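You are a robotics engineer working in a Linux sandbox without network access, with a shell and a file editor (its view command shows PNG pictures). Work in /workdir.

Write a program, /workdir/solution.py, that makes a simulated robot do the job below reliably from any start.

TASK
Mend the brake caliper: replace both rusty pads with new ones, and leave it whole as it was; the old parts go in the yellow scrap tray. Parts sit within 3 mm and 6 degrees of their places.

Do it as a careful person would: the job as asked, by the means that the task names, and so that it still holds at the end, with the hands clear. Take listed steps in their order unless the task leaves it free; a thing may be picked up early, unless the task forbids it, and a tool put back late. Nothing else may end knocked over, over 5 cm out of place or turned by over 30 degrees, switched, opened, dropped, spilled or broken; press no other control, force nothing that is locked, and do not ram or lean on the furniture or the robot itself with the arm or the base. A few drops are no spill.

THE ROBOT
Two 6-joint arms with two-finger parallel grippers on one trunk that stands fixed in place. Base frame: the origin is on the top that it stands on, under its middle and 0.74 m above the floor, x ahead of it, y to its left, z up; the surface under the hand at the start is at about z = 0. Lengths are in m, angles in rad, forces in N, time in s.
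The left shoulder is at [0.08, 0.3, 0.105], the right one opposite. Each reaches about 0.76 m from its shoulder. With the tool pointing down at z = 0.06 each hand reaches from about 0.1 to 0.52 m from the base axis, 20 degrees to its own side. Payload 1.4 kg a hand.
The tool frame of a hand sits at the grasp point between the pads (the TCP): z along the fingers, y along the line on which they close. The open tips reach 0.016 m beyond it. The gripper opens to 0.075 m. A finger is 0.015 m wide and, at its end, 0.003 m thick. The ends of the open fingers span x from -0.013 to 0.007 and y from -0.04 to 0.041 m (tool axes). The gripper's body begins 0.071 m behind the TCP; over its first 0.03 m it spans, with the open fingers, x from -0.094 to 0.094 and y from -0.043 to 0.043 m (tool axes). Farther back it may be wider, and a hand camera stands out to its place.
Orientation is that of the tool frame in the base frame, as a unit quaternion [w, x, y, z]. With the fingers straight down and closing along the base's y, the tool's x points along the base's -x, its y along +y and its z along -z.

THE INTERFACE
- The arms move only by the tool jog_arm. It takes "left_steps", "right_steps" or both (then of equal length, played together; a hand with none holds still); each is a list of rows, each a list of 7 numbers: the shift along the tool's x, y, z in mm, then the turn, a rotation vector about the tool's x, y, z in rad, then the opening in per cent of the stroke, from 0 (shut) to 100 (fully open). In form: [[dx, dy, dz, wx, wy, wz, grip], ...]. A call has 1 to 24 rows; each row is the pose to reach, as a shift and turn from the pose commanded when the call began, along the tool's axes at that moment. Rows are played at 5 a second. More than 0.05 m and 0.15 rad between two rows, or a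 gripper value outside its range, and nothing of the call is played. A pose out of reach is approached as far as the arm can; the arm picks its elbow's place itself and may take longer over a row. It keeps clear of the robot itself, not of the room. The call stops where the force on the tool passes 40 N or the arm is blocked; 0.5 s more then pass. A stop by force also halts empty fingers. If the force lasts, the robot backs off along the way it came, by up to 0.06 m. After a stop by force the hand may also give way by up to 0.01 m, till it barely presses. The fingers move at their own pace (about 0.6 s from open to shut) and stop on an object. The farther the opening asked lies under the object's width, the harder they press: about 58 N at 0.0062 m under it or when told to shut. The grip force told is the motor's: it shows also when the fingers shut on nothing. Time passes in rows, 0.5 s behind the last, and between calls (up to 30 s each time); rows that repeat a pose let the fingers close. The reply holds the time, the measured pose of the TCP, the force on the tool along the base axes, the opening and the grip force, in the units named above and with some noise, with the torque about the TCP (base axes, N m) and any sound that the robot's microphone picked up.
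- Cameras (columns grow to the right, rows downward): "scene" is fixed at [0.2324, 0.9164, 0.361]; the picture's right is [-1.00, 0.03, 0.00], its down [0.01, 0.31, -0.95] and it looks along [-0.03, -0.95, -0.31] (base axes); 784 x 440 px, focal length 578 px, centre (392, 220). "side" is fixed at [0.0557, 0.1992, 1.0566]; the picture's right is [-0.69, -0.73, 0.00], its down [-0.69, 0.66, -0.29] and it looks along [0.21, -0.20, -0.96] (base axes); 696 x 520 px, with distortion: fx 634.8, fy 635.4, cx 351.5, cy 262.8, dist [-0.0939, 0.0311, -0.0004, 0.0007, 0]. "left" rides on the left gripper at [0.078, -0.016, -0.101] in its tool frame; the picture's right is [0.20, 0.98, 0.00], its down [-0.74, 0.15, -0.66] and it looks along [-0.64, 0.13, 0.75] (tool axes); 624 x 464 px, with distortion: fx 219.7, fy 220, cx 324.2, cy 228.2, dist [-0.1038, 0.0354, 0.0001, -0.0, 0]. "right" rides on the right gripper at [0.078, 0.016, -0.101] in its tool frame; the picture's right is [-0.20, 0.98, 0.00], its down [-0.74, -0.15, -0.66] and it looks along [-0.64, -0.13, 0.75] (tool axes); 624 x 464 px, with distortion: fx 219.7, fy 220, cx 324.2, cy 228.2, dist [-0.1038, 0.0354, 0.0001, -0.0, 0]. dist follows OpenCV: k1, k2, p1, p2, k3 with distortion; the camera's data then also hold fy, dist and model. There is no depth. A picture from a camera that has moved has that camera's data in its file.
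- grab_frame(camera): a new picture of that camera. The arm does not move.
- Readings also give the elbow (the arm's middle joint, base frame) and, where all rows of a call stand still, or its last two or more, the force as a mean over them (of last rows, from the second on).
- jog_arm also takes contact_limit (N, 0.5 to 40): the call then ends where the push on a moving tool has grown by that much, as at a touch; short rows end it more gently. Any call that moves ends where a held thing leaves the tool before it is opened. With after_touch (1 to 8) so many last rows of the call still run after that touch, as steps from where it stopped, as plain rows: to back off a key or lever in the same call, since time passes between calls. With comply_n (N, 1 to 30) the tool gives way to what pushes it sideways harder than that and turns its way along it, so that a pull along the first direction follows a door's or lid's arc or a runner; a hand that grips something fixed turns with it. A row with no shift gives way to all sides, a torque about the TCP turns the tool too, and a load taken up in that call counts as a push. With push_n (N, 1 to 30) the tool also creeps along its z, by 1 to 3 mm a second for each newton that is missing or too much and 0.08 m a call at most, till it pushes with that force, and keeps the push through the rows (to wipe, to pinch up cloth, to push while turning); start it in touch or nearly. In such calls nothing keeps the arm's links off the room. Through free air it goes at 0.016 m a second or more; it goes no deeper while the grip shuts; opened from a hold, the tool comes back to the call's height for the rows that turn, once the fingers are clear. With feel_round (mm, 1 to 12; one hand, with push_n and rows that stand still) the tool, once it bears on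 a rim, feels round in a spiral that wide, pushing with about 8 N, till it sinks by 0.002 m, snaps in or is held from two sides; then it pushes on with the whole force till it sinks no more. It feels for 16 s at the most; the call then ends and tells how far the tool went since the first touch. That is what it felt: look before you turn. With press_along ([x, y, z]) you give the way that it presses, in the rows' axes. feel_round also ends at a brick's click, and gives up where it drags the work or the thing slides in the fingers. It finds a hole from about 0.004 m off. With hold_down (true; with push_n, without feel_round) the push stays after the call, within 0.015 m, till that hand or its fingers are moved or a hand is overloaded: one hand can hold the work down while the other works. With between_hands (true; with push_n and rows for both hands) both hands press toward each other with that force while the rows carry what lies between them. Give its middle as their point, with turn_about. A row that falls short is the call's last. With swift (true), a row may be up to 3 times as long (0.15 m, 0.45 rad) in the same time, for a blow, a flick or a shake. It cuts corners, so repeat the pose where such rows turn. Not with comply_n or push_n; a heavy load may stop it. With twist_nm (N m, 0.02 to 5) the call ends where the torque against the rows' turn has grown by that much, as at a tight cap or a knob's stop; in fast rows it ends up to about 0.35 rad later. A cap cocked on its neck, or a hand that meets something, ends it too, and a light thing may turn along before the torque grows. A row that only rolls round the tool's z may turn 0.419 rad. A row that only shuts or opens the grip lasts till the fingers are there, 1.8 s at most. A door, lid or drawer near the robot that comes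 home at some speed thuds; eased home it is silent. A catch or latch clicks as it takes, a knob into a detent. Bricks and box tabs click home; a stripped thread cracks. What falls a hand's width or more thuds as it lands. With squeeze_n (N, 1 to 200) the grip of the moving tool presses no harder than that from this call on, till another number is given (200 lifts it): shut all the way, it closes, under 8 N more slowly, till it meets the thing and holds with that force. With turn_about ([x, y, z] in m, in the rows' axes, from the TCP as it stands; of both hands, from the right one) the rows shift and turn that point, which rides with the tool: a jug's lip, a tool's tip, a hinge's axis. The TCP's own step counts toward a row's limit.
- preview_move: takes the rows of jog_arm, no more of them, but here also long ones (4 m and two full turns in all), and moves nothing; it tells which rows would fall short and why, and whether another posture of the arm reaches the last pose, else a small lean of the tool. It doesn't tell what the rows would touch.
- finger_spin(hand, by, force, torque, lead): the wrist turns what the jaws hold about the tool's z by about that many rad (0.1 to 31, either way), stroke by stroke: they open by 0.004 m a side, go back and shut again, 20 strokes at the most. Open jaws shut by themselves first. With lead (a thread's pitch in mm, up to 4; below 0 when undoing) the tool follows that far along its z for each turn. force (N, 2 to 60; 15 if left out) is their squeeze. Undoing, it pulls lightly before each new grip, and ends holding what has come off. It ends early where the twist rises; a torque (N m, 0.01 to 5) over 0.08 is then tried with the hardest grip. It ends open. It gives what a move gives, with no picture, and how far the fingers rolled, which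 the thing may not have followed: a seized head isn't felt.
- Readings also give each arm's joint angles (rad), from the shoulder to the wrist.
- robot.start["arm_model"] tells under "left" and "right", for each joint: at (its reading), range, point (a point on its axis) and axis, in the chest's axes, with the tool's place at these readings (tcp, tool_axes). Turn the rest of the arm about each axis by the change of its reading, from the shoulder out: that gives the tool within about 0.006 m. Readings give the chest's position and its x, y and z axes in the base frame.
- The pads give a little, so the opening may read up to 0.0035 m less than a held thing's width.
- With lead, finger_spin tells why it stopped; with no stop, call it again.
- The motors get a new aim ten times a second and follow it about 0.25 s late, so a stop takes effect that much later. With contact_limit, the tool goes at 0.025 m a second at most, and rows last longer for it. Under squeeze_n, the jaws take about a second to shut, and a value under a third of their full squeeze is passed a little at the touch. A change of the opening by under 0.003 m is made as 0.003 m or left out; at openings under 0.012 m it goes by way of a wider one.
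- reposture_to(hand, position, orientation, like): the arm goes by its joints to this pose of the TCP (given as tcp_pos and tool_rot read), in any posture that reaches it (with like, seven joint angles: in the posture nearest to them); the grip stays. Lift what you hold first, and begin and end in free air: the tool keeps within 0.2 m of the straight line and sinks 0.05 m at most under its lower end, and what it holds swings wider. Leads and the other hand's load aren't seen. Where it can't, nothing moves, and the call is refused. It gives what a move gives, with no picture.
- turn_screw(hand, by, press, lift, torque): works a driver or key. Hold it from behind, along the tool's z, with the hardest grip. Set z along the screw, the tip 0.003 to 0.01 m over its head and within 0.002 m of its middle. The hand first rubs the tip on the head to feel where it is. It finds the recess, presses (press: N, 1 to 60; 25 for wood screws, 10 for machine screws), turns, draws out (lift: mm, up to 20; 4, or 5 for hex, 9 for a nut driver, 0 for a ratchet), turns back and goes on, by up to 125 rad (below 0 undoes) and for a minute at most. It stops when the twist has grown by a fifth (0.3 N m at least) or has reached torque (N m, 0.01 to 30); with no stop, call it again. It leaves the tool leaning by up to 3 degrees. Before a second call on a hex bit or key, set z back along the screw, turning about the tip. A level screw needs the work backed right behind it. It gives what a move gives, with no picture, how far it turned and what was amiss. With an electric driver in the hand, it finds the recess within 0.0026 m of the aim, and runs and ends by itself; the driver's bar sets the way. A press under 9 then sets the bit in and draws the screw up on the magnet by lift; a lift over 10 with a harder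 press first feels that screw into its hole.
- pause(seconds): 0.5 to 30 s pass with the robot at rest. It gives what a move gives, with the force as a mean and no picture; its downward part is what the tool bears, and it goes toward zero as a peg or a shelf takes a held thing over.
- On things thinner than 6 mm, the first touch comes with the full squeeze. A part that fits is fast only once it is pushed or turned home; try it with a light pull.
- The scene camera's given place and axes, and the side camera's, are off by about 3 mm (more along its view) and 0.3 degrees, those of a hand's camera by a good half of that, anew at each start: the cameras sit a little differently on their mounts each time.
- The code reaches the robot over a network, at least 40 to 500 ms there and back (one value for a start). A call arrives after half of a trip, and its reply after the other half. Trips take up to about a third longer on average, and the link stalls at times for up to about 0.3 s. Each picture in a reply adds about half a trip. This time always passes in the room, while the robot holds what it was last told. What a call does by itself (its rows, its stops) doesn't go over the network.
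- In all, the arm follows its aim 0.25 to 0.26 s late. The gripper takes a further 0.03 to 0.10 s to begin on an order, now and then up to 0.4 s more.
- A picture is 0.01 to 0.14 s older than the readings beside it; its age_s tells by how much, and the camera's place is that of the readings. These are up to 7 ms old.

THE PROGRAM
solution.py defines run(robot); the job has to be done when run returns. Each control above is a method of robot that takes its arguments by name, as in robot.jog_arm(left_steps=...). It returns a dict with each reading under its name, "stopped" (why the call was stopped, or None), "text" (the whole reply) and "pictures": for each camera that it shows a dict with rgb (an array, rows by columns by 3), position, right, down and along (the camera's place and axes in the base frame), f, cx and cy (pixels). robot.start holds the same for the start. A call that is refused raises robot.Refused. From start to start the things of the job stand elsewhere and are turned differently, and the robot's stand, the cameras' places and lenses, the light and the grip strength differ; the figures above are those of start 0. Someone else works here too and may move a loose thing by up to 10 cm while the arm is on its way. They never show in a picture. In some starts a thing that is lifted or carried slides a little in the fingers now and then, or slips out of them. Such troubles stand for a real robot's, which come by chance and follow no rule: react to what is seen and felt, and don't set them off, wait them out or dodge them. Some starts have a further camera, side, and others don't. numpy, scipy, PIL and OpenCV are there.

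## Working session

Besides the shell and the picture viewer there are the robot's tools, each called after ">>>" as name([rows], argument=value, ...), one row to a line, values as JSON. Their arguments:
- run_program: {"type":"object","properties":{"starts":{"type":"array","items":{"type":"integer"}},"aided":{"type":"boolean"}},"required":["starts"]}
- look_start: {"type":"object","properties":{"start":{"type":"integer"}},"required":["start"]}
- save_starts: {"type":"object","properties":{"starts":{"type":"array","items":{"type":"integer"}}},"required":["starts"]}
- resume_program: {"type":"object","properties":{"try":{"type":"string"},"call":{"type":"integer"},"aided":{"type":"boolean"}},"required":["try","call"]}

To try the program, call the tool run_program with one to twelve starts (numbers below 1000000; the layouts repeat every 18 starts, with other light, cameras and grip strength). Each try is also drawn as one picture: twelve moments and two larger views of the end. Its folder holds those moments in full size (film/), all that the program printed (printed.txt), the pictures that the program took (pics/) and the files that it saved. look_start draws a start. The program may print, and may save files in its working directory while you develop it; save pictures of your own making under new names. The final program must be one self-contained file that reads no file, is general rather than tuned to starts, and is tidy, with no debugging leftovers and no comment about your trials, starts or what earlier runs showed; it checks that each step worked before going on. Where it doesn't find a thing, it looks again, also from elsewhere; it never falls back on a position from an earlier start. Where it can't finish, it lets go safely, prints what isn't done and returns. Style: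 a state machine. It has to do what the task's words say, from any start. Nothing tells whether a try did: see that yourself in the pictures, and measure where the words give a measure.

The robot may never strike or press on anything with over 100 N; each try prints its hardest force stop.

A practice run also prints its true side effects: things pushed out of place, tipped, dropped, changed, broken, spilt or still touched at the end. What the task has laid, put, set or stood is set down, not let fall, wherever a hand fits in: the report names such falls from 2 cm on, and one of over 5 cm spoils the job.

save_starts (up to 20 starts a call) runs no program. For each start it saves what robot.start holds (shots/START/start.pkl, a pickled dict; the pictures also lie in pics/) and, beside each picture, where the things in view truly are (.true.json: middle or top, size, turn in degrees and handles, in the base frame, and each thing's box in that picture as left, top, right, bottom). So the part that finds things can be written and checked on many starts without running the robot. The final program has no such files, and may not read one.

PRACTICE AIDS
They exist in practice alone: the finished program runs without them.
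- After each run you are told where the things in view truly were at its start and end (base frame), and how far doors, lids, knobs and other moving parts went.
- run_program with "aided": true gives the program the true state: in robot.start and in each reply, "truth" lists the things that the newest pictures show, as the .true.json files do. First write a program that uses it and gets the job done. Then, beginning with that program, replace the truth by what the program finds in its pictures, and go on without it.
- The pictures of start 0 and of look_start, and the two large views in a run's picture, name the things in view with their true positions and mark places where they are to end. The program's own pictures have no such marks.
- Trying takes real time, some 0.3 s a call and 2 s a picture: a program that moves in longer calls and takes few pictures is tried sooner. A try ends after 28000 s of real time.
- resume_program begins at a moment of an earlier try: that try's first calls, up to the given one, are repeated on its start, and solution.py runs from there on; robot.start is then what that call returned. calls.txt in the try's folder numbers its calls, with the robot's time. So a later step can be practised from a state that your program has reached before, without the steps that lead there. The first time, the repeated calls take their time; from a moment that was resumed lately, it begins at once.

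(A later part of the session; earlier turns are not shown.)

```bash
cd /workdir && cat src/a_geometry* src/b_shapes*
```

```text
"""Replace both rusty pads of the brake caliper with the new ones.

The left hand draws and pries the pins back until they hang in the near lugs, sets the
spring aside and lays the old pads in the tray. The right hand stands each new pad on
the table so that the left one can take it the right way round and lower it into the
caliper. Then the spring goes back and the pins are pressed home.

Every thing is found by fitting its shape to the pictures of the hand cameras; the same
fits tell how far each arm truly is from its readings. Lengths are in millimetres.
"""
import itertools
import re
from collections import namedtuple

import cv2
import numpy as np
from scipy.spatial import ConvexHull
from scipy.spatial.transform import Rotation

# ----------------------------------------------------------------------------- poses


def rotation(vector):
    return cv2.Rodrigues(np.asarray(vector, float))[0]


def turn_of(matrix):
    return Rotation.from_matrix(matrix[:3, :3]).as_rotvec()


def nearest_rotation(columns):
    u, _, vt = np.linalg.svd(np.array(columns, float).T)
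    return u @ vt


def pose(axes=np.eye(3), place=(0, 0, 0)):
    result = np.eye(4)
    result[:3, :3], result[:3, 3] = axes, place
    return result


def at(x=0., y=0., z=0., yaw=0., pitch=0., roll=0.):
    """The pose with this place and these angles in degrees."""
    return pose(Rotation.from_euler('ZYX', [yaw, pitch, roll], degrees=True).as_matrix(), (x, y, z))


def inverse(frame):
    return pose(frame[:3, :3].T, -frame[:3, :3].T @ frame[:3, 3])


def apply(frame, points):
    return np.asarray(points, float) @ frame[:3, :3].T + frame[:3, 3]


def offset(frame, origin):
    """Shift and rotation vector that lead from origin to frame."""
    return np.r_[frame[:3, 3] - origin[:3, 3], turn_of(frame @ inverse(origin))]


def nudged(frame, change):
    """The frame shifted, and turned about its own origin, by an offset."""
    return pose(rotation(change[3:]) @ frame[:3, :3], frame[:3, 3] + change[:3])


def levers(frame, point):
    """How a shift along and a turn about a frame's axes move a point that rides with it."""
    axes = np.kron(np.eye(2), frame[:3, :3])
    axes[:3] += np.cross(axes[3:].T, point - frame[:3, 3]).T
    return axes


def in_radians(values):
    """Three lengths and three angles, the angles given in degrees."""
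    return np.r_[values[:3], np.radians(values[3:])]


def distance(frame, other):
    return np.linalg.norm(frame[:3, 3] - other[:3, 3])


def angle(frame, other):
    return np.degrees(np.linalg.norm(offset(frame, other)[3:]))


def close_to(frame, other, scale=1):
    return distance(frame, other) < 12 * scale and angle(frame, other) < 4 * scale


def yaw_of(frame):
    return np.degrees(np.arctan2(frame[1, 0], frame[0, 0]))


def tool_at(point, heading, tilt, touch=(0, 0, 0)):
    """Tool pose with its point `touch` at `point`: fingers down, then tilted towards `heading`."""
    return at(*point, yaw=heading, pitch=180 - tilt) @ at(*-np.array(touch, float))


def raised(tool, length):
    """The tool moved up, as steeply as its fingers can slide past what is between them."""
    up = np.array([0, 0, 1]) - tool[2, 1] * tool[:3, 1]
    return at(*length * up / np.linalg.norm(up)) @ tool


# ---------------------------------------------------------------------------- shapes

# Edges that border on the last two materials, the hand and steel that mirrors its surroundings, are not used.
RED, BLUE, YELLOW, RUST, STEEL, DARK, TABLE, LINING, WORN, HAND, MIRROR = range(11)
# For each material in this order: its redness, yellowness and log brightness, and their spreads.
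COLOUR, SPREAD = np.array([
    [(.55, .05, -.5), (.17, .08, .6)], [(-.17, -.21, -.5), (.12, .08, .6)], [(.06, .45, -.3), (.07, .13, .6)],
    [(.24, .22, -.65), (.06, .08, .5)], [(0, .01, -.25), (.035, .04, .4)], [(0, .02, -1.3), (.04, .05, .6)],
    [(.10, .12, -.45), (.045, .05, .35)], [(.03, .06, -.7), (.04, .05, .6)], [(.12, .16, -1.6), (.08, .11, .4)],
    [(0, .02, -1.3), (.04, .05, .6)], [(0, .01, -.25), (.035, .04, .4)]], np.float32).swapaxes(0, 1)
SIGNS = (-1, 1)
AXES = {'x': [0, 1, 2], 'y': [1, 0, 2], 'z': [1, 2, 0]}


def block(x, y, z, chamfer=0.):
    """Corners of a box that spans these three ranges."""
    ranges = np.sort(np.array([x, y, z], float))
    return np.array([ranges[range(3), ends] + chamfer * (1 - 2 * np.array(ends)) * (np.arange(3) != keep)
                     for ends in itertools.product((0, 1), repeat=3) for keep in range(3 if chamfer else 1)])


def prism(axis, span, outline):
    return np.array([[h, u, v] for h in span for u, v in outline], float)[:, AXES[axis]]


def lathe(axis, centre, profile, sides, phase=0.):
    turns = phase + np.arange(sides) * 2 * np.pi / sides
    return np.vstack([prism(axis, [h], centre + r * np.c_[np.cos(turns), np.sin(turns)]) for h, r in profile])


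def placed(parts, frame):
    return [(apply(frame, corners), material) for corners, material in parts]


def caliper_parts():
    """Origin on the table under the middle; the pins run along x and are drawn towards -x."""
    parts = [(block((-75, 75), (-100, 100), (0, 8), 1.5), BLUE),
             (lathe('z', (31.9, -54), [(76, 4.6), (94.1, 4.6)], 10), DARK),
             (prism('x', (-5, 5), [(s * y, z) for s in SIGNS for y, z in ((35, 8), (35, 60), (12, 66))]), STEEL)]
    for s in SIGNS:
        parts += [(block((s * 22.2, s * 42), (-66, 66), (8, 76), 4), RED),
                  (block((-23, 23), (s * 35, s * 68), (30, 78), 4), RED),
                  (lathe('x', (0, 48), [(s * 39, 25), (s * 51.5, 25), (s * 56, 20.5)], 24), RED),
                  (lathe('x', (s * 53.1, 57.2), [(-40, 6.8), (-48.7, 6.8)], 6), DARK)]
        for t in SIGNS:
            lug = [(t * 24 + u * y, z) for u in SIGNS for y, z in ((8, 70), (8, 91.8), (7.3, 93.6), (5.5, 94.3))]
            parts += [(prism('x', (s * 22.3, s * 42), lug), RED),
                      (lathe('z', (s * 65.2, t * 90.3), [(8, 6.9), (10.3, 6.9)], 12), STEEL),
                      (lathe('z', (s * 65.2, t * 90.3), [(8, 5.8), (14.1, 5.8)], 6), STEEL)]
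    return parts


def pad_parts(paint, lining):
    """Origin at the foot of the back plate, the lining towards +x."""
    plate = [(s * y, z) for s in SIGNS for y, z in ((32, 0), (34, 2), (34, 62))]
    parts = [(prism('x', (0, 5), plate), paint)]
    for s in SIGNS:
        ear = [(s * y, z) for y, z in ((8, 61), (8, 62), (10, 66), (29.7, 66), (34, 61.8), (34, 61))]
        parts += [(prism('x', (0, 5), ear), paint), (block((3, 15), (s * 1.9, s * 30), (0, 42)), lining),
                  (lathe('x', (s * 24, 57.5), [(-.1, 3.7), (5.1, 3.7)], 8), DARK)]
    return parts


def pin_parts():
    """Origin at the end of the head, the shaft along +x."""
    return [(lathe('x', (0, 0), [(0, 6.2), (1, 7.2), (15.5, 7.2), (16.5, 6.2)], 6, np.pi / 6), YELLOW),
            (lathe('x', (0, 0), [(16.5, 6.1), (17.7, 6.1)], 12), STEEL),
            (lathe('x', (0, 0), [(16.5, 2.1), (99, 2.1), (103, 1)], 12), STEEL)]


def spring_parts():
    """Origin under the middle, level with the feet of the wings; the bar runs along x."""
    wing = [(0, 12.5), (8.1, 12.5), (18, 1.5), (32.1, 1.5), (36.1, 5.2)]
    return [(block((-24.9, 24.9), (-7, 7), (12, 13)), STEEL)] + [
        (prism('x', (-9.9, 9.9), [(s * y, z - below) for y, z in stretch for below in (0, 1)]), material)
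        for s in SIGNS for *stretch, material in zip(wing, wing[1:], (STEEL, STEEL, STEEL, MIRROR))]


def holder_parts():
    parts = [(block((-70, 70), (-45, 45), (0, 10), 1.5), DARK)]
    for slot, s in itertools.product((-35, 35), SIGNS):
        parts += [(block((slot + s * 8.1, slot + s * 13), (-39.3, 39.3), (3, 25)), DARK),
                  (block((slot - 9, slot + 9), (s * 35.7, s * 39.3), (3, 25)), DARK)]
    return parts


def tray_parts():
    parts = [(block((-77, 77), (-97, 97), (0, 4)), YELLOW)]
    for s in SIGNS:
        parts += [(block((s * 77, s * 80), (-97, 97), (0, 28)), YELLOW),
                  (block((-77, 77), (s * 97, s * 100), (0, 28)), YELLOW)]
    return parts


def finger_parts(side, material):
    """One finger of the shut gripper, in the tool frame."""
    sections = [[(x, side * y, z) for x, outer in ((5.2, thick), (web, thin)) for y in (inner, outer)]
                for z, web, inner, thick, thin in ((16, -5.9, .4, 3.7, 3.7), (-3.8, -21.9, .3, 6, 3.6),
                                                   (-50, -65, 3.6, 23.4, 8), (-71, -94, 3.6, 23.4, 8))]
    return [(np.array(near + far), m) for near, far, m in zip(sections, sections[1:], (material, material, HAND))]


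class Body:
    """A rigid shape of convex parts, with points along its edges for fitting it to pictures."""

    def __init__(self, parts, pitch=2.):
        self.parts = parts
        self.corners = np.vstack([corners for corners, _ in parts])
        self.materials = np.array([material for _, material in parts])
        self.middle = (self.corners.min(0) + self.corners.max(0)) / 2
        self.radius = np.linalg.norm(self.corners - self.middle, axis=1).max()
        planes, first, samples = [], [], []
        for corners, _ in parts:
            hull = ConvexHull(corners)
            normals = hull.equations[:, :3]
            first.append(len(planes))
            planes += list(np.unique(hull.equations.round(4), axis=0))
            for face, (triangle, neighbours) in enumerate(zip(hull.simplices, hull.neighbors)):
                for opposite, other in enumerate(neighbours):
                    if other > face and normals[face] @ normals[other] < .9995:
                        a, b = corners[np.delete(triangle, opposite)]
                        length = np.linalg.norm(b - a)
                        count = int(length / pitch + .5)
                        samples += [(a + (b - a) * (k + .5) / count, (b - a) / length, normals[face], normals[other])
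                                    for k in range(count)]
        self.planes, self.first = np.array(planes, np.float32), np.array(first)
        self.points, self.directions, self.normals_a, self.normals_b = np.array(samples).transpose(1, 0, 2)

    def skin(self, count):
        """Points strewn evenly over the outside, with their normals and materials."""
        hulls = [(corners, ConvexHull(corners), material) for corners, material in self.parts]
        triangles = np.vstack([corners[hull.simplices] for corners, hull, _ in hulls])
        faces = np.vstack([np.c_[hull.equations[:, :3], np.full(hull.nsimplex, m)] for _, hull, m in hulls])
        areas = np.linalg.norm(np.cross(*(triangles[:, 1:] - triangles[:, :1]).swapaxes(0, 1)), axis=1).cumsum()
        picks = np.searchsorted(areas, (np.arange(count) + .5) / count * areas[-1])
        weights = np.random.default_rng(0).dirichlet(np.ones(3), count)
        points, normals = np.einsum('nk,nkj->nj', weights, triangles[picks]), faces[picks, :3]
        heights = self.planes[:, :3] @ (points + .05 * normals).T + self.planes[:, 3:]
        outside = (np.maximum.reduceat(heights, self.first) > 0).all(0)
        return points[outside], normals[outside], faces[picks, 3][outside].astype(int)

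    def cast(self, frame, rays):
        """Depth, material and face number where the camera's rays meet the body standing at frame."""
        depth, material, face = np.full(len(rays), np.inf), np.full(len(rays), -1), np.full(len(rays), -1)
        centre = apply(frame, self.middle)
        near = np.flatnonzero(centre @ centre - (rays @ centre) ** 2 / (rays ** 2).sum(1) < self.radius ** 2)
        if len(near):
            eye = inverse(frame)[:3, 3].astype(np.float32)
            slope = self.planes[:, :3] @ (rays[near] @ frame[:3, :3]).T.astype(np.float32)
            slope[slope == 0] = 1e-9
            crossing = -(self.planes[:, :3] @ eye + self.planes[:, 3])[:, None] / slope
            inward = np.where(slope < 0, crossing, -np.inf)
            enter = np.maximum.reduceat(inward, self.first)
            leave = np.minimum.reduceat(np.where(slope > 0, crossing, np.inf), self.first)
            enter[(enter > leave) | (enter <= 0)] = np.inf
            nearest = enter.min(0)
            hit = np.isfinite(nearest)
            depth[near] = nearest
            material[near] = np.where(hit, self.materials[enter.argmin(0)], -1)
            face[near] = np.where(hit, (inward == nearest).argmax(0), -1)
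        return depth, material, face


CALIPER, HOLDER, TRAY = Body(caliper_parts(), 3), Body(holder_parts(), 3), Body(tray_parts(), 4)
OLD_PAD, NEW_PAD = Body(pad_parts(RUST, WORN)), Body(pad_parts(BLUE, LINING))
PIN, SPRING = Body(pin_parts(), 1.5), Body(spring_parts(), 1.5)
FINGERS = {side: Body(finger_parts(side, HAND), 20) for side in SIGNS}
PALM = Body([(block((-94, 30), (-60, 60), (-130, -74)), HAND)], 20)

# Where the parts belong, in the frame of the caliper or the holder.
PAD_SEATS = {-1: at(-21.5, 0, 30), 1: at(21.5, 0, 30, yaw=180)}
PIN_SEATS = {side: at(-59.7, side * 24, 87.5) for side in SIGNS}
SPRING_SEAT = at(z=81)
HOLDER_SEATS = {side: at(side * 35 - 7.5, 0, 10) for side in SIGNS}
```

```bash
cd /workdir && cat src/c_vision*
```

```text
# ---------------------------------------------------------------------------- vision
# Poses are in the camera's frame here; a scene is a list of (body, pose).

Fit = namedtuple('Fit', 'pose quality count information')
OWN_FACES = 10000
WOOD = (.085, .12)    # redness and yellowness of the table in an untinted picture


class View:
    """A picture with its lens and the colour features of its pixels, less the camera's tint."""

    def __init__(self, picture, tint=(0, 0)):
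        self.image = picture['rgb'].astype(np.float32) / 255
        self.size = np.array(self.image.shape[1::-1])
        self.lens = np.array([[picture['f'], 0, picture['cx'] - .5],
                              [0, picture.get('fy', picture['f']), picture['cy'] - .5], [0, 0, 1]])
        self.distortion = np.array(picture.get('dist', np.zeros(5)), float)
        soft = cv2.GaussianBlur(self.image, (0, 0), .6) + .03
        r, g, b = cv2.split(soft)
        self.features = np.dstack([(r - g) / (r + g), (g - b) / (g + b), np.log(soft.max(2))]) - np.float32([*tint, 0])
        like = np.dstack([np.exp(-.5 * (((self.features - colour) / spread) ** 2).sum(2)) / spread.prod() ** .5
                          for colour, spread in zip(COLOUR, SPREAD)])
        self.classes = like / (like.max(2, keepdims=True) + .05)

    def tint(self):
        """The tint that is left in the picture, going by the table's wood."""
        wood = self.features[(np.abs(self.features - COLOUR[TABLE]) < 2.5 * SPREAD[TABLE]).all(2)]
        return np.clip(np.median(wood, 0)[:2] - WOOD, -.05, .05) if len(wood) > self.size.prod() / 5 else 0

    def project(self, points):
        x = points[..., :2] / np.maximum(points[..., 2:], 1)
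        r2 = np.minimum((x ** 2).sum(-1, keepdims=True), 6)
        k1, k2, p1, p2, k3 = self.distortion
        x = (x * (1 + r2 * (k1 + r2 * (k2 + r2 * k3)))
             + 2 * x[..., :1] * x[..., 1:] * [p1, p2] + (r2 + 2 * x ** 2) * [p2, p1])
        return x * self.lens.diagonal()[:2] + self.lens[:2, 2]

    def rays(self, pixels):
        x = cv2.undistortPointsIter(np.asarray(pixels, float).reshape(-1, 1, 2), self.lens, self.distortion,
                                    None, None, (cv2.TERM_CRITERIA_COUNT, 20, 0)).reshape(-1, 2)
        return np.c_[x, np.ones(len(x))]

    def shows(self, pixels, margin=3):
        return ((pixels > margin) & (pixels < self.size - 1 - margin)).all(-1)

    def likeness(self, points, materials):
        """How well the picture shows these materials at the points (any leading axes), from 0 to 1."""
        pixels = self.project(points)
        column, row = np.moveaxis(np.clip(pixels + .5, 0, self.size - 1).astype(int), -1, 0)
        weights = np.bincount(materials)[materials] ** -.5
        return np.where(self.shows(pixels, 0), self.classes[row, column, materials], .3) @ weights / weights.sum()


def cast(scene, rays):
    """Depth, material and face number of what each ray meets first."""
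    depth, material, face = np.full(len(rays), np.inf), np.full(len(rays), TABLE), np.full(len(rays), -1)
    for number, (body, frame) in enumerate(scene):
        d, m, f = body.cast(frame, rays)
        nearer = d < depth
        depth[nearer], material[nearer], face[nearer] = d[nearer], m[nearer], f[nearer] + OWN_FACES * number
    return depth, material, face


def visible_edges(view, body, frame, others):
    """The body's edge points in sight, their pixels and normals, and the materials on either side."""
    scene = [(body, frame)] + others
    points, sight = apply(frame, body.points), body.points - inverse(frame)[:3, 3]
    front_a, front_b = (body.normals_a * sight).sum(1) < 0, (body.normals_b * sight).sum(1) < 0
    sharp = (body.normals_a * body.normals_b).sum(1) < .88
    pixels = view.project(points)
    keep = np.flatnonzero(((front_a != front_b) | (front_a & sharp)) & view.shows(pixels) & (points[:, 2] > 20))
    keep = keep[cast(scene, points[keep] / points[keep, 2:])[0] > points[keep, 2] - .4]
    if len(keep) < 10:
        return None
    pixels = pixels[keep]
    tangents = view.project(points[keep] + .1 * body.directions[keep] @ frame[:3, :3].T) - pixels
    normals = tangents[:, ::-1] * [1, -1] / (np.linalg.norm(tangents, axis=1, keepdims=True) + 1e-12)
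    _, material, face = cast(scene, view.rays(np.vstack([pixels - 1.5 * normals, pixels + 1.5 * normals])))
    material, face = material.reshape(2, -1).T, face.reshape(2, -1).T
    real = (face[:, 0] != face[:, 1]) & (material < HAND).all(1)
    return (body.points[keep][real], pixels[real], normals[real], material[real]) if real.sum() >= 10 else None


def find_steps(view, pixels, normals, materials, reach):
    """Per edge point: the way along its normal to the step in colour, its strength, and if two materials meet."""
    ways = np.arange(-reach - 1, reach + 1.01, .5)
    lines = pixels[:, None] + ways[:, None] * normals[:, None]
    grids = [(lines + side * normals[:, None, ::-1] * [1, -1]).astype(np.float32) for side in (-1, 0, 1)]
    features, colours = (sum(cv2.remap(image, grid, None, cv2.INTER_LINEAR, borderMode=cv2.BORDER_REPLICATE)
                             for grid in grids) / 3 for image in (view.features, view.image))
    ways = ways[2:-2]
    size = np.linalg.norm(colours[:, 3:-1] - colours[:, 1:-3], axis=2)
    scale = np.array([1, 1, .25])
    wanted = (COLOUR[materials[:, 1]] - COLOUR[materials[:, 0]]) * scale
    contrast = np.linalg.norm(wanted, axis=1, keepdims=True)
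    agreement = np.einsum('nkc,nc->nk', (features[:, 4:] - features[:, :-4]) * scale, wanted / (contrast + 1e-9))
    distinct = contrast > .15
    score = np.where(distinct, np.sqrt(np.maximum(agreement, 0) * size), size / 2)
    rows = np.arange(len(pixels))
    best = (score * np.exp(-.5 * (ways / (.9 * reach)) ** 2)).argmax(1)
    for climb in (True, True, False):
        best = np.clip(best, 1, len(ways) - 2)
        before, peak, after = around = np.stack([size[rows, best + k] for k in (-1, 0, 1)])
        if climb:
            best += around.argmax(0) - 1
    way = ways[best] + .25 * np.clip((after - before) / np.maximum(2 * peak - before - after, 1e-6), -1, 1)
    strength = np.clip((score[rows, best] - .015) / .06, 0, 1) * (peak >= np.maximum(before, after))
    return way, strength, distinct[:, 0]


def centred_offset(body, frame, origin):
    """The offset between two poses of a body, taken at its middle."""
    return offset(frame @ at(*body.middle), origin @ at(*body.middle))


def fit(view, body, frame, others, expected, covariance, reaches=(8, 5, 3, 2, 2)):
    """Move a body from frame until its edges lie on the picture's, held near `expected` by the covariance."""
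    prior = np.linalg.inv(covariance)
    for reach in reaches:
        edges = visible_edges(view, body, frame, others)
        if edges is None:
            return Fit(frame, 0., 0, np.zeros((6, 6)))
        local, pixels, normals, materials = edges
        way, strength, distinct = find_steps(view, pixels, normals, materials, reach)
        strength = strength * np.where(distinct, 1, .5 if reach <= 3 else 0)
        goals = pixels + way[:, None] * normals
        for step in range(4):
            points, centre = apply(frame, local), apply(frame, body.middle)
            pixels = view.project(points)
            misses = ((goals - pixels) * normals).sum(1)
            slopes = np.stack([((view.project(points + .01 * axis) - pixels) * normals).sum(1) / .01
                               for axis in np.eye(3)], 1)
            slopes = np.hstack([slopes, np.cross(points - centre, slopes)])
            tolerance = max(.5, .4 * reach / (1 + step))
            weighted = slopes.T * strength / (1 + (misses / tolerance) ** 2) ** 2 / (4 * tolerance) ** 2
            information = weighted @ slopes
            change = np.linalg.solve(information + prior,
                                     weighted @ misses - prior @ centred_offset(body, frame, expected))
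            frame = nudged(frame @ at(*body.middle), change) @ at(*-body.middle)
    matched = (np.abs(misses) < 1) & (strength > .2)
    return Fit(frame, matched[distinct].sum() / max(distinct.sum(), 10), matched.sum(), information)


def sharpness(view, body, frame, others, trials):
    """How sharply the picture steps at the body's edges in poses near frame; edges that tell them apart count most."""
    edges = visible_edges(view, body, frame, others)
    if edges is None:
        return np.zeros(len(trials))
    local, pixels, normals, _ = edges
    moved = view.project(local @ trials[:, :3, :3].swapaxes(1, 2) + trials[:, None, :3, 3])
    weights = ((moved - pixels) * normals).sum(2).std(0).clip(max=4) ** 2
    before, after = (cv2.remap(view.image, np.float32(moved + s * normals), None, cv2.INTER_LINEAR) for s in SIGNS)
    steps = np.linalg.norm(after - before, axis=2)
    return steps / (steps + .1) @ weights / weights.sum()


def template(view, body, frame, others, rim=True, samples=500):
    """Points and materials of the body's surface in sight, and of a rim of its background."""
    corners = view.project(apply(frame, body.corners))
    border = .12 * np.ptp(corners, axis=0)
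    low, high = np.maximum(corners.min(0) - border, 0), np.minimum(corners.max(0) + border, view.size - 1)
    if (high - low).min() < 4:
        return None
    pitch = max(1., np.sqrt((high - low).prod() / samples))
    columns, rows = np.meshgrid(np.arange(low[0], high[0], pitch), np.arange(low[1], high[1], pitch))
    rays = view.rays(np.c_[columns.ravel(), rows.ravel()])
    depth, material, face = cast([(body, frame)] + others, rays)
    own = (face >= 0) & (face < OWN_FACES)
    if own.sum() < 15:
        return None
    grown = cv2.dilate(own.reshape(rows.shape).astype(np.uint8), np.ones((5, 5))).ravel() > 0
    around = grown & (face < 0) & rim
    depth[around] = np.median(depth[own])
    keep = own | around
    return rays[keep] * depth[keep, None], material[keep]


def search(view, body, guesses, shifts, others, rim=True):
    """Each guess with the shift that matches the picture's colours best, as (likeness, pose), best first."""
    found = []
    for guess in guesses:
        pattern = template(view, body, guess, others, rim)
        if pattern is not None:
            scores = view.likeness(pattern[0] + shifts[:, None], pattern[1])
            found.append((scores.max(), at(*shifts[scores.argmax()]) @ guess))
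    return sorted(found, key=lambda entry: -entry[0])


class Fall:
    """Finds a part that has fallen and may rest any way round, on the table or on other things.

    Its poses are in the base frame. Each counts by how much better it explains the picture than the known scene does.
    """

    def __init__(self, view, camera, body, others):
        self.view, self.camera, self.body = view, camera, body
        self.points, self.normals, self.materials = body.skin(600)
        self.random = np.random.default_rng(0)
        columns, rows = np.meshgrid(*(np.arange(.5, size, 2) for size in view.size))
        self.depth, behind = (cv2.resize(layer.reshape(rows.shape).astype(np.float32), tuple(view.size), None, 0, 0, 0)
                              for layer in cast(others, view.rays(np.dstack([columns, rows])))[:2])
        known = np.take_along_axis(view.classes, behind.astype(int)[..., None], 2)
        self.gain = (view.classes - known) / (view.classes + known + .2)
        above = inverse(at(z=9000, roll=180)) @ camera
        x, y = np.mgrid[0:600:2, -500:500:2]
        supports = [(other, above @ frame) for other, frame in others if HAND not in other.materials]
        drops = cast(supports, np.dstack([x, -y, 0 * x + 9000]).reshape(-1, 3) / 9000)[0]
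        self.relief = cv2.erode(9000 - drops.clip(max=9000).reshape(x.shape), np.ones((3, 3)))

    def ground(self, points):
        """Height of the known things under these points, less their outermost 2 mm."""
        cells = np.clip((points[..., :2] + (1, 501)) / 2, 0, np.array(self.relief.shape) - 1).astype(int)
        return self.relief[cells[..., 0], cells[..., 1]]

    def in_line(self, spot):
        """The places on the way from a spot on the table to the camera where the part would find support."""
        start = np.array([*spot, self.body.middle[2]])
        sight = self.camera[:3, 3] - start
        line = start + np.arange(5 - start[2], 130 - start[2], 4)[:, None] * sight / sight[2]
        return line[line[:, 2] < self.ground(line[:, None] + grid(12, 4)).max(1) + self.body.middle[2] + 8, :2]

    def drop(self, frames):
        """Lower the part from these poses until it touches; returns how much of the picture each explains."""
        points = self.points @ frames[:, :3, :3].swapaxes(1, 2) + frames[:, None, :3, 3]
        frames[:, 2, 3] += (self.ground(points) - points[..., 2]).max(1)
        seen = (inverse(self.camera) @ frames).swapaxes(1, 2)
        points = self.points @ seen[:, :3, :3] + seen[:, 3:, :3]
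        size = -((self.normals @ seen[:, :3, :3]) * points).sum(2) / (points ** 2).sum(2) ** 1.5
        pixels = self.view.project(points)
        column, row = np.moveaxis(np.clip(pixels + .5, 0, self.view.size - 1).astype(int), -1, 0)
        shown = self.view.shows(pixels, 0) & (size > 0) & (points[..., 2] < self.depth[row, column] + 4)
        return (size * shown * self.gain[row, column, self.materials]).sum(1)

    def shaken(self, frames, shift, turn):
        """The poses, each moved at random about the part's middle."""
        frames = frames @ at(*self.body.middle)
        turns, shifts = self.random.normal(size=(2, len(frames), 3))
        frames[:, :3, :3] = Rotation.from_rotvec(turns * np.radians(turn)).as_matrix() @ frames[:, :3, :3]
        frames[:, :3, 3] += shifts * shift
        return frames @ at(*-self.body.middle)

    def poses(self, places, rests):
        """Distinct poses near these places that explain some of the picture, best first."""
        frames = self.random.choice([at(yaw=yaw) @ rest for yaw in range(0, 360, 10) for rest in rests], 2500)
        frames[:, :2, 3] += self.random.choice(places, len(frames))
        frames = np.vstack([self.shaken(frames, self.body.radius / 5, turn) for turn in (10, 35)])
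        frames = frames[np.argsort(-self.drop(frames))[:64]]
        for scale in np.geomspace(1, .15, 10):
            trials = np.stack([frames] + [self.shaken(frames, 5 * scale, 9 * scale) for _ in range(15)], 1)
            scores = self.drop(trials.reshape(-1, 4, 4)).reshape(len(frames), -1)
            frames = trials[np.arange(len(frames)), scores.argmax(1)]
        found = []
        for score, frame in sorted(zip(scores.max(1), frames), key=lambda entry: -entry[0]):
            if score > 0 and all(angle(frame, other) > 25 or distance(frame, other) > 25 for other in found):
                found.append(frame)
        return found


def grid(span, pitch):
    """Level shifts within a square."""
    steps = np.arange(-(span // pitch), span // pitch + 1) * pitch
    return np.array([[x, y, 0.] for x in steps for y in steps])
```

```bash
cd /workdir && cat src/d_arm*
```

```text
# ------------------------------------------------------------------------------ arms

STROKE = 75.
CRUISE, CARRY = 135, 175    # heights of the tool on its way when it is empty and when it carries something
JOINT_STIFFNESS = np.array([130, 130, 130, 12.5, 12.5, 12.5]) * 1000  # N mm per rad


class Trouble(Exception):
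    """A step did not work."""


def short_row(reply):
    """The last of the rows that the robot's reply names as out of reach, or 0."""
    return max(map(int, re.findall(r'(\d+) \(row ', reply['text'])), default=0)


class Belief:
    """Kalman filter over all that is estimated. Each subject has six numbers and a method to correct them."""

    def __init__(self):
        self.slots, self.covariance = {}, np.zeros((0, 0))

    def loosen(self, subject, keep, spreads):
        """Keep this share of what is known about a subject, and add fresh doubt."""
        if subject not in self.slots:
            self.slots[subject] = slice(len(self.covariance), len(self.covariance) + 6)
            self.covariance = np.pad(self.covariance, (0, 6))
        slot = self.slots[subject]
        self.covariance[slot] *= np.reshape(keep, (-1, 1))
        self.covariance[:, slot] *= keep
        self.covariance[slot, slot] += np.diag(spreads ** 2)

    def predict(self, dependence):
        """Covariance of a pose that depends on these subjects, and the gain that traces a change back to them."""
        slopes = np.zeros((6, len(self.covariance)))
        for subject, matrix in dependence.items():
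            slopes[:, self.slots[subject]] = matrix
        covariance = slopes @ self.covariance @ slopes.T
        return covariance, np.linalg.solve(covariance, slopes @ self.covariance).T

    def correct(self, change):
        for subject, slot in self.slots.items():
            subject.correct(change[slot])

    def sharpen(self, covariance, gain, information):
        self.covariance -= gain @ (covariance - np.linalg.inv(np.linalg.inv(covariance) + information)) @ gain.T
        self.covariance = (self.covariance + self.covariance.T) / 2


class JointOffsets:
    """By how much the joints truly stand off their readings."""

    def __init__(self, belief, degrees):
        self.angles, self.spreads = np.zeros(6), np.radians(degrees)
        belief.loosen(self, 0, self.spreads)

    def correct(self, change):
        self.angles += change


class Arm:
    """One arm. Its goals and its `pose` are true poses: the joint offsets are allowed for."""

    def __init__(self, robot, side, belief):
        self.robot, self.side, self.belief = robot, side, belief
        model, chest = robot.start['arm_model'][side], np.array(robot.start['chest position'])
        self.used = np.flatnonzero(np.linalg.norm(model['axis'], axis=1) > .5)
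        self.rest, self.limits = np.array(model['at'])[self.used], np.array(model['range'])[self.used]
        self.pivots = (np.array(model['point'])[self.used] + chest) * 1000
        self.axes = np.array([model['axis'][k] / np.linalg.norm(model['axis'][k]) for k in self.used])
        self.rest_tool = pose(nearest_rotation(model['tool_axes']), (np.array(model['tcp']) + chest) * 1000)
        self.wrist = apply(inverse(self.rest_tool), self.pivots[5]
                           + self.axes[5] * (self.axes[5] @ (self.pivots[4] - self.pivots[5])))
        self.sign = sign = 1 if side == 'left' else -1
        self.mount = pose(nearest_rotation([[.2025 * sign, .9793, 0], [-.7388, .1525 * sign, -.6564],
                                            [-.6428, .1332 * sign, .7544]]), (77.7, -16 * sign, -101.4))
        self.away = tool_at((200, 490 * sign, 170), 55 * sign, 20)
        self.lasting, self.play = JointOffsets(belief, [1.5, 1.5, 1.5, 2, 2, 3.5]), JointOffsets(belief, [.3] * 6)
        self.read(robot.start)
        self.command, self.opening, self.trim = self.reading, self.width, np.zeros(6)
        self.joints_at_look, self.tint = self.joints, np.zeros(2)
        self.load = None    # the opening at which it has gripped something

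    def read(self, reply):
        w, x, y, z = reply[self.side + '_tool_rot']
        self.reading = pose(Rotation.from_quat([x, y, z, w]).as_matrix(),
                            np.array(reply[self.side + '_tcp_pos']) * 1000)
        self.joints = np.array(reply[self.side + '_joint angles'])[self.used]
        self.width = reply[self.side + '_grip_width'] * 1000
        self.heard = str(reply.get('heard') or '')
        self.reply = reply  #D

    @property
    def offsets(self):
        return self.lasting.angles + self.play.angles

    @property
    def pose(self):
        return self.chain(self.joints + self.offsets)[0] @ inverse(self.chain(self.joints)[0]) @ self.reading

    @property
    def camera(self):
        return self.pose @ self.mount

    def chain(self, joints):
        """The tool's pose, and each joint's pivot and axis."""
        frame, pivots, axes = np.eye(4), [], []
        for pivot, axis, change in zip(self.pivots, self.axes, joints - self.rest):
            pivots.append(apply(frame, pivot))
            axes.append(frame[:3, :3] @ axis)
            turned = rotation(axis * change)
            frame = frame @ pose(turned, pivot - turned @ pivot)
        return frame @ self.rest_tool, np.array(pivots), np.array(axes)

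    def jacobian(self, joints, point):
        _, pivots, axes = self.chain(joints)
        return np.vstack([np.cross(axes, point - pivots).T, axes.T])

    def posture(self, tools):
        """Joint angles, but for a constant, that bring the tool to one or many poses, or as near as it gets."""
        def in_plane(points):
            return np.hypot(*(points - self.pivots[0]).T[:2]) - 1j * points.T[2]

        wrist = tools[..., :3, :3] @ self.wrist + tools[..., :3, 3]
        yaw = np.arctan2(*(wrist - self.pivots[0]).T[1::-1])
        x, y, z = (tools[..., 0, :3] + 1j * tools[..., 1, :3]).T * np.exp(-1j * yaw)
        pitch = np.arctan2(-tools[..., 2, 2], z.real)
        shoulder, elbow, knuckle = in_plane(self.pivots[1:4])
        upper, fore = abs(elbow - shoulder), abs(knuckle - elbow)
        rest_wrist = in_plane(apply(self.rest_tool, self.wrist))
        rest_pitch = np.angle(in_plane(self.pivots[5]) - rest_wrist)
        span = in_plane(wrist) - (rest_wrist - knuckle) * np.exp(1j * (pitch - rest_pitch)) - shoulder
        cosine = (abs(span) ** 2 - upper ** 2 - fore ** 2) / (2 * upper * fore)
        bend = np.arccos(cosine.clip(-1, .97))
        lift = np.angle(span) - np.arctan2(fore * np.sin(bend), upper + fore * np.cos(bend))
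        return np.stack([-self.sign * yaw, lift, bend, pitch - lift - bend,
                         self.sign * np.arcsin(z.imag), -self.sign * np.arctan2(x.imag, y.imag)], -1)

    def solve(self, tools):
        """True joint angles for one or many tool poses."""
        return self.rest + self.posture(tools) - self.posture(self.rest_tool)

    def margin(self, tools):
        """Degrees left at these poses to the nearest joint limit, or to a nearly straight elbow."""
        joints = self.solve(tools) - self.offsets
        gaps = np.minimum(joints - self.limits[:, 0], self.limits[:, 1] - joints).min(-1)
        return np.degrees(np.minimum(gaps, joints[..., 2] - .8))

    def wrist_motors(self, tools):
        """Middles of the two motors above the hand, which do not roll with the tool."""
        wrist = tools[:, :3, :3] @ self.wrist + tools[:, :3, 3]
        across = np.cross((0, 0, 1), wrist - self.pivots[0])
        outward = np.cross(tools[:, :3, 2], across)
        ways = np.stack([outward, np.cross(outward, across)], 1)
        return wrist[:, None] + 68 * ways / np.linalg.norm(ways, axis=2, keepdims=True)

    def give(self, direction):
        """Millimetres that the tool gives way for each newton along this direction."""
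        arms = direction @ self.jacobian(self.joints, self.reading[:3, 3])[:3]
        return (arms ** 2 / JOINT_STIFFNESS).sum()

    def aim(self, goal, force=(0, 0, 0), leeway=.005):
        """The pose to command so that the tool comes to rest at the goal while it presses with this force.

        Where a joint is at its limit, the tool leans but keeps its place.
        """
        low, high = (self.limits + (leeway, -leeway)).T + self.offsets
        asked = goal
        for _ in range(5):
            joints = self.solve(asked).clip(low, high)
            asked = at(*(goal - self.chain(joints)[0])[:3, 3]) @ asked
        wind_up = np.asarray(force) @ self.jacobian(joints, goal[:3, 3])[:3] / JOINT_STIFFNESS
        return self.chain((joints + wind_up).clip(low, high) - self.offsets)[0]

    def rows(self, targets):
        """The rows for these poses; their turns run on past half a turn without a jump."""
        rows, turn = [], np.zeros(3)
        for step in inverse(self.command) @ np.array(targets):
            short = turn_of(step)
            long = short * (1 - 2 * np.pi / max(np.linalg.norm(short), 1e-9))
            turn = short if np.linalg.norm(short - turn) <= np.linalg.norm(long - turn) else long
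            rows.append([*step[:3, 3].tolist(), *turn.tolist(), float(np.clip(self.opening / STROKE * 100, 0, 100))])
        return {self.side + '_steps': rows}

    def send(self, targets, step=30., turn=.12, **options):
        """Command these poses one after the other, along straight lines, as far as the arm can follow."""
        path, last = [], self.command
        for target in targets:
            way = offset(target, last)
            count = int(max(np.linalg.norm(way[:3]) / step, np.linalg.norm(way[3:]) / turn)) + 1
            path += [nudged(last, way * k / count) for k in range(1, count)] + [target]
            last = target
        for stretch in (path[first:first + 22] for first in range(0, len(path), 22)):
            lead = inverse(self.reading) @ self.command
            reply = self.robot.jog_arm(**self.rows(stretch), **options)
            self.read(reply)
            short = short_row(reply) == len(stretch) or short_row(reply) and not close_to(self.reading, stretch[-1])
            self.command = self.reading if reply['stopped'] else self.reading @ lead if short else stretch[-1]
            if self.load and (self.width < .8 * self.load - 1 or 'left the tool' in str(reply['stopped'])):
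                self.load, self.opening = None, self.load + 14
                raise Trouble(f'something slipped out of the {self.side} hand')
            if reply['stopped']:
                raise Trouble(f'the {self.side} hand was stopped: {reply["stopped"]}')
            if short:
                break

    def glide(self, *goals, force=(0, 0, 0)):
        """Go slowly and straight through goals nearby."""
        self.send([nudged(self.aim(goal, force), self.trim) for goal in goals], 12., .06)

    def settle(self, goal, within=.5, tries=3):
        """In free air, work off what the soft joints fall short of the goal."""
        for _ in range(tries):
            miss = offset(goal, self.pose)
            if np.abs(miss[:3]).max() < within and np.abs(miss[3:]).max() < .01 * within + .002:
                break
            wanted = offset(self.command, self.aim(goal)) + .7 * miss
            self.trim = np.clip(wanted, [-8] * 3 + [-.04] * 3, [8] * 3 + [.04] * 3)
            self.glide(goal)

    def route(self, goal, height):
        """Commands that lead up to a height, across, and down to the goal."""
        start, end = (at(z=max(0, height - frame[2, 3])) @ frame for frame in (self.pose, goal))
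        first, last = self.solve(start), self.solve(end)
        count = int(max(distance(start, end) / 28, np.abs(last - first).max() / .1)) + 1
        across = [pose(self.chain(first + (last - first) * k)[0][:3, :3], (start + (end - start) * k)[:3, 3])
                  for k in np.linspace(0, 1, count + 1)]
        down = [at(z=z) @ goal for z in np.linspace(distance(end, goal), 0, int(distance(end, goal) / 30) + 2)[1:]]
        return [self.aim(frame, leeway=.05) for frame in across] + [self.aim(frame) for frame in down]

    def reaches(self, goal, height):
        """Whether a goal is within reach, and the robot's own body leaves the way to it free."""
        if self.margin(goal) < -2:
            return False
        route = self.route(goal, height)
        reply = self.robot.preview_move(**self.rows(route[:-6:len(route) // 18 + 1] + route[-6:]))
        log('preview', self.side, goal[:3, 3].round(), len(route), reply['text'][:150]) if 'fall short' in reply['text'] else 0  #D
        return short_row(reply) <= 1

    def travel(self, goal, height=CRUISE):
        self.trim = np.zeros(6)
        for scale in (1, 3):
            route = self.route(goal, height)
            self.send(route, 32., .14)
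            if close_to(self.reading, route[-1], scale):
                return
            log('RESYNC', self.side, offset(self.reading, route[-1]))  #D
            self.command = self.reading
        raise Trouble(f'the {self.side} hand does not get where it is to go')

    def set_opening(self, opening, **options):
        self.opening = opening
        self.send([self.command] * 3, **options)

    def look(self):
        """A new picture. The joints' play is the less certain the farther they have turned since the last one."""
        keep = .9 * np.exp(-np.abs(self.joints - self.joints_at_look) / .15)
        self.play.angles *= keep
        self.belief.loosen(self.play, keep, np.sqrt(1 - keep ** 2) * self.play.spreads)
        self.joints_at_look = self.joints
        return View(self.robot.grab_frame(camera=self.side)['pictures'][self.side], self.tint)

    def own_parts(self):
        """The hand as its own camera sees it."""
        tool = inverse(self.mount)
        return [(FINGERS[side], tool @ at(y=side * self.width / 2)) for side in SIGNS] + [(PALM, tool)]

    def calibrate(self, view):
        """Find the camera's tint, and where it sits on the hand from the outline of the open fingers."""
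        self.tint += view.tint()
        jaws = Body(sum((placed(finger_parts(side, DARK), at(y=side * self.width / 2)) for side in SIGNS), []), 1.5)
        tool = inverse(self.mount)
        covariance = np.diag(in_radians((4, 4, 4, .1, .1, .1)) ** 2)
        result = fit(view, jaws, tool, [(PALM, tool)], tool, covariance, (8, 6, 4, 3, 2, 2, 2))
        log('calibrate', self.side, result.quality, offset(inverse(result.pose), self.mount)[:3])  #D
        if result.quality > .4:
            self.mount = inverse(result.pose)
        return result.quality > .4
```

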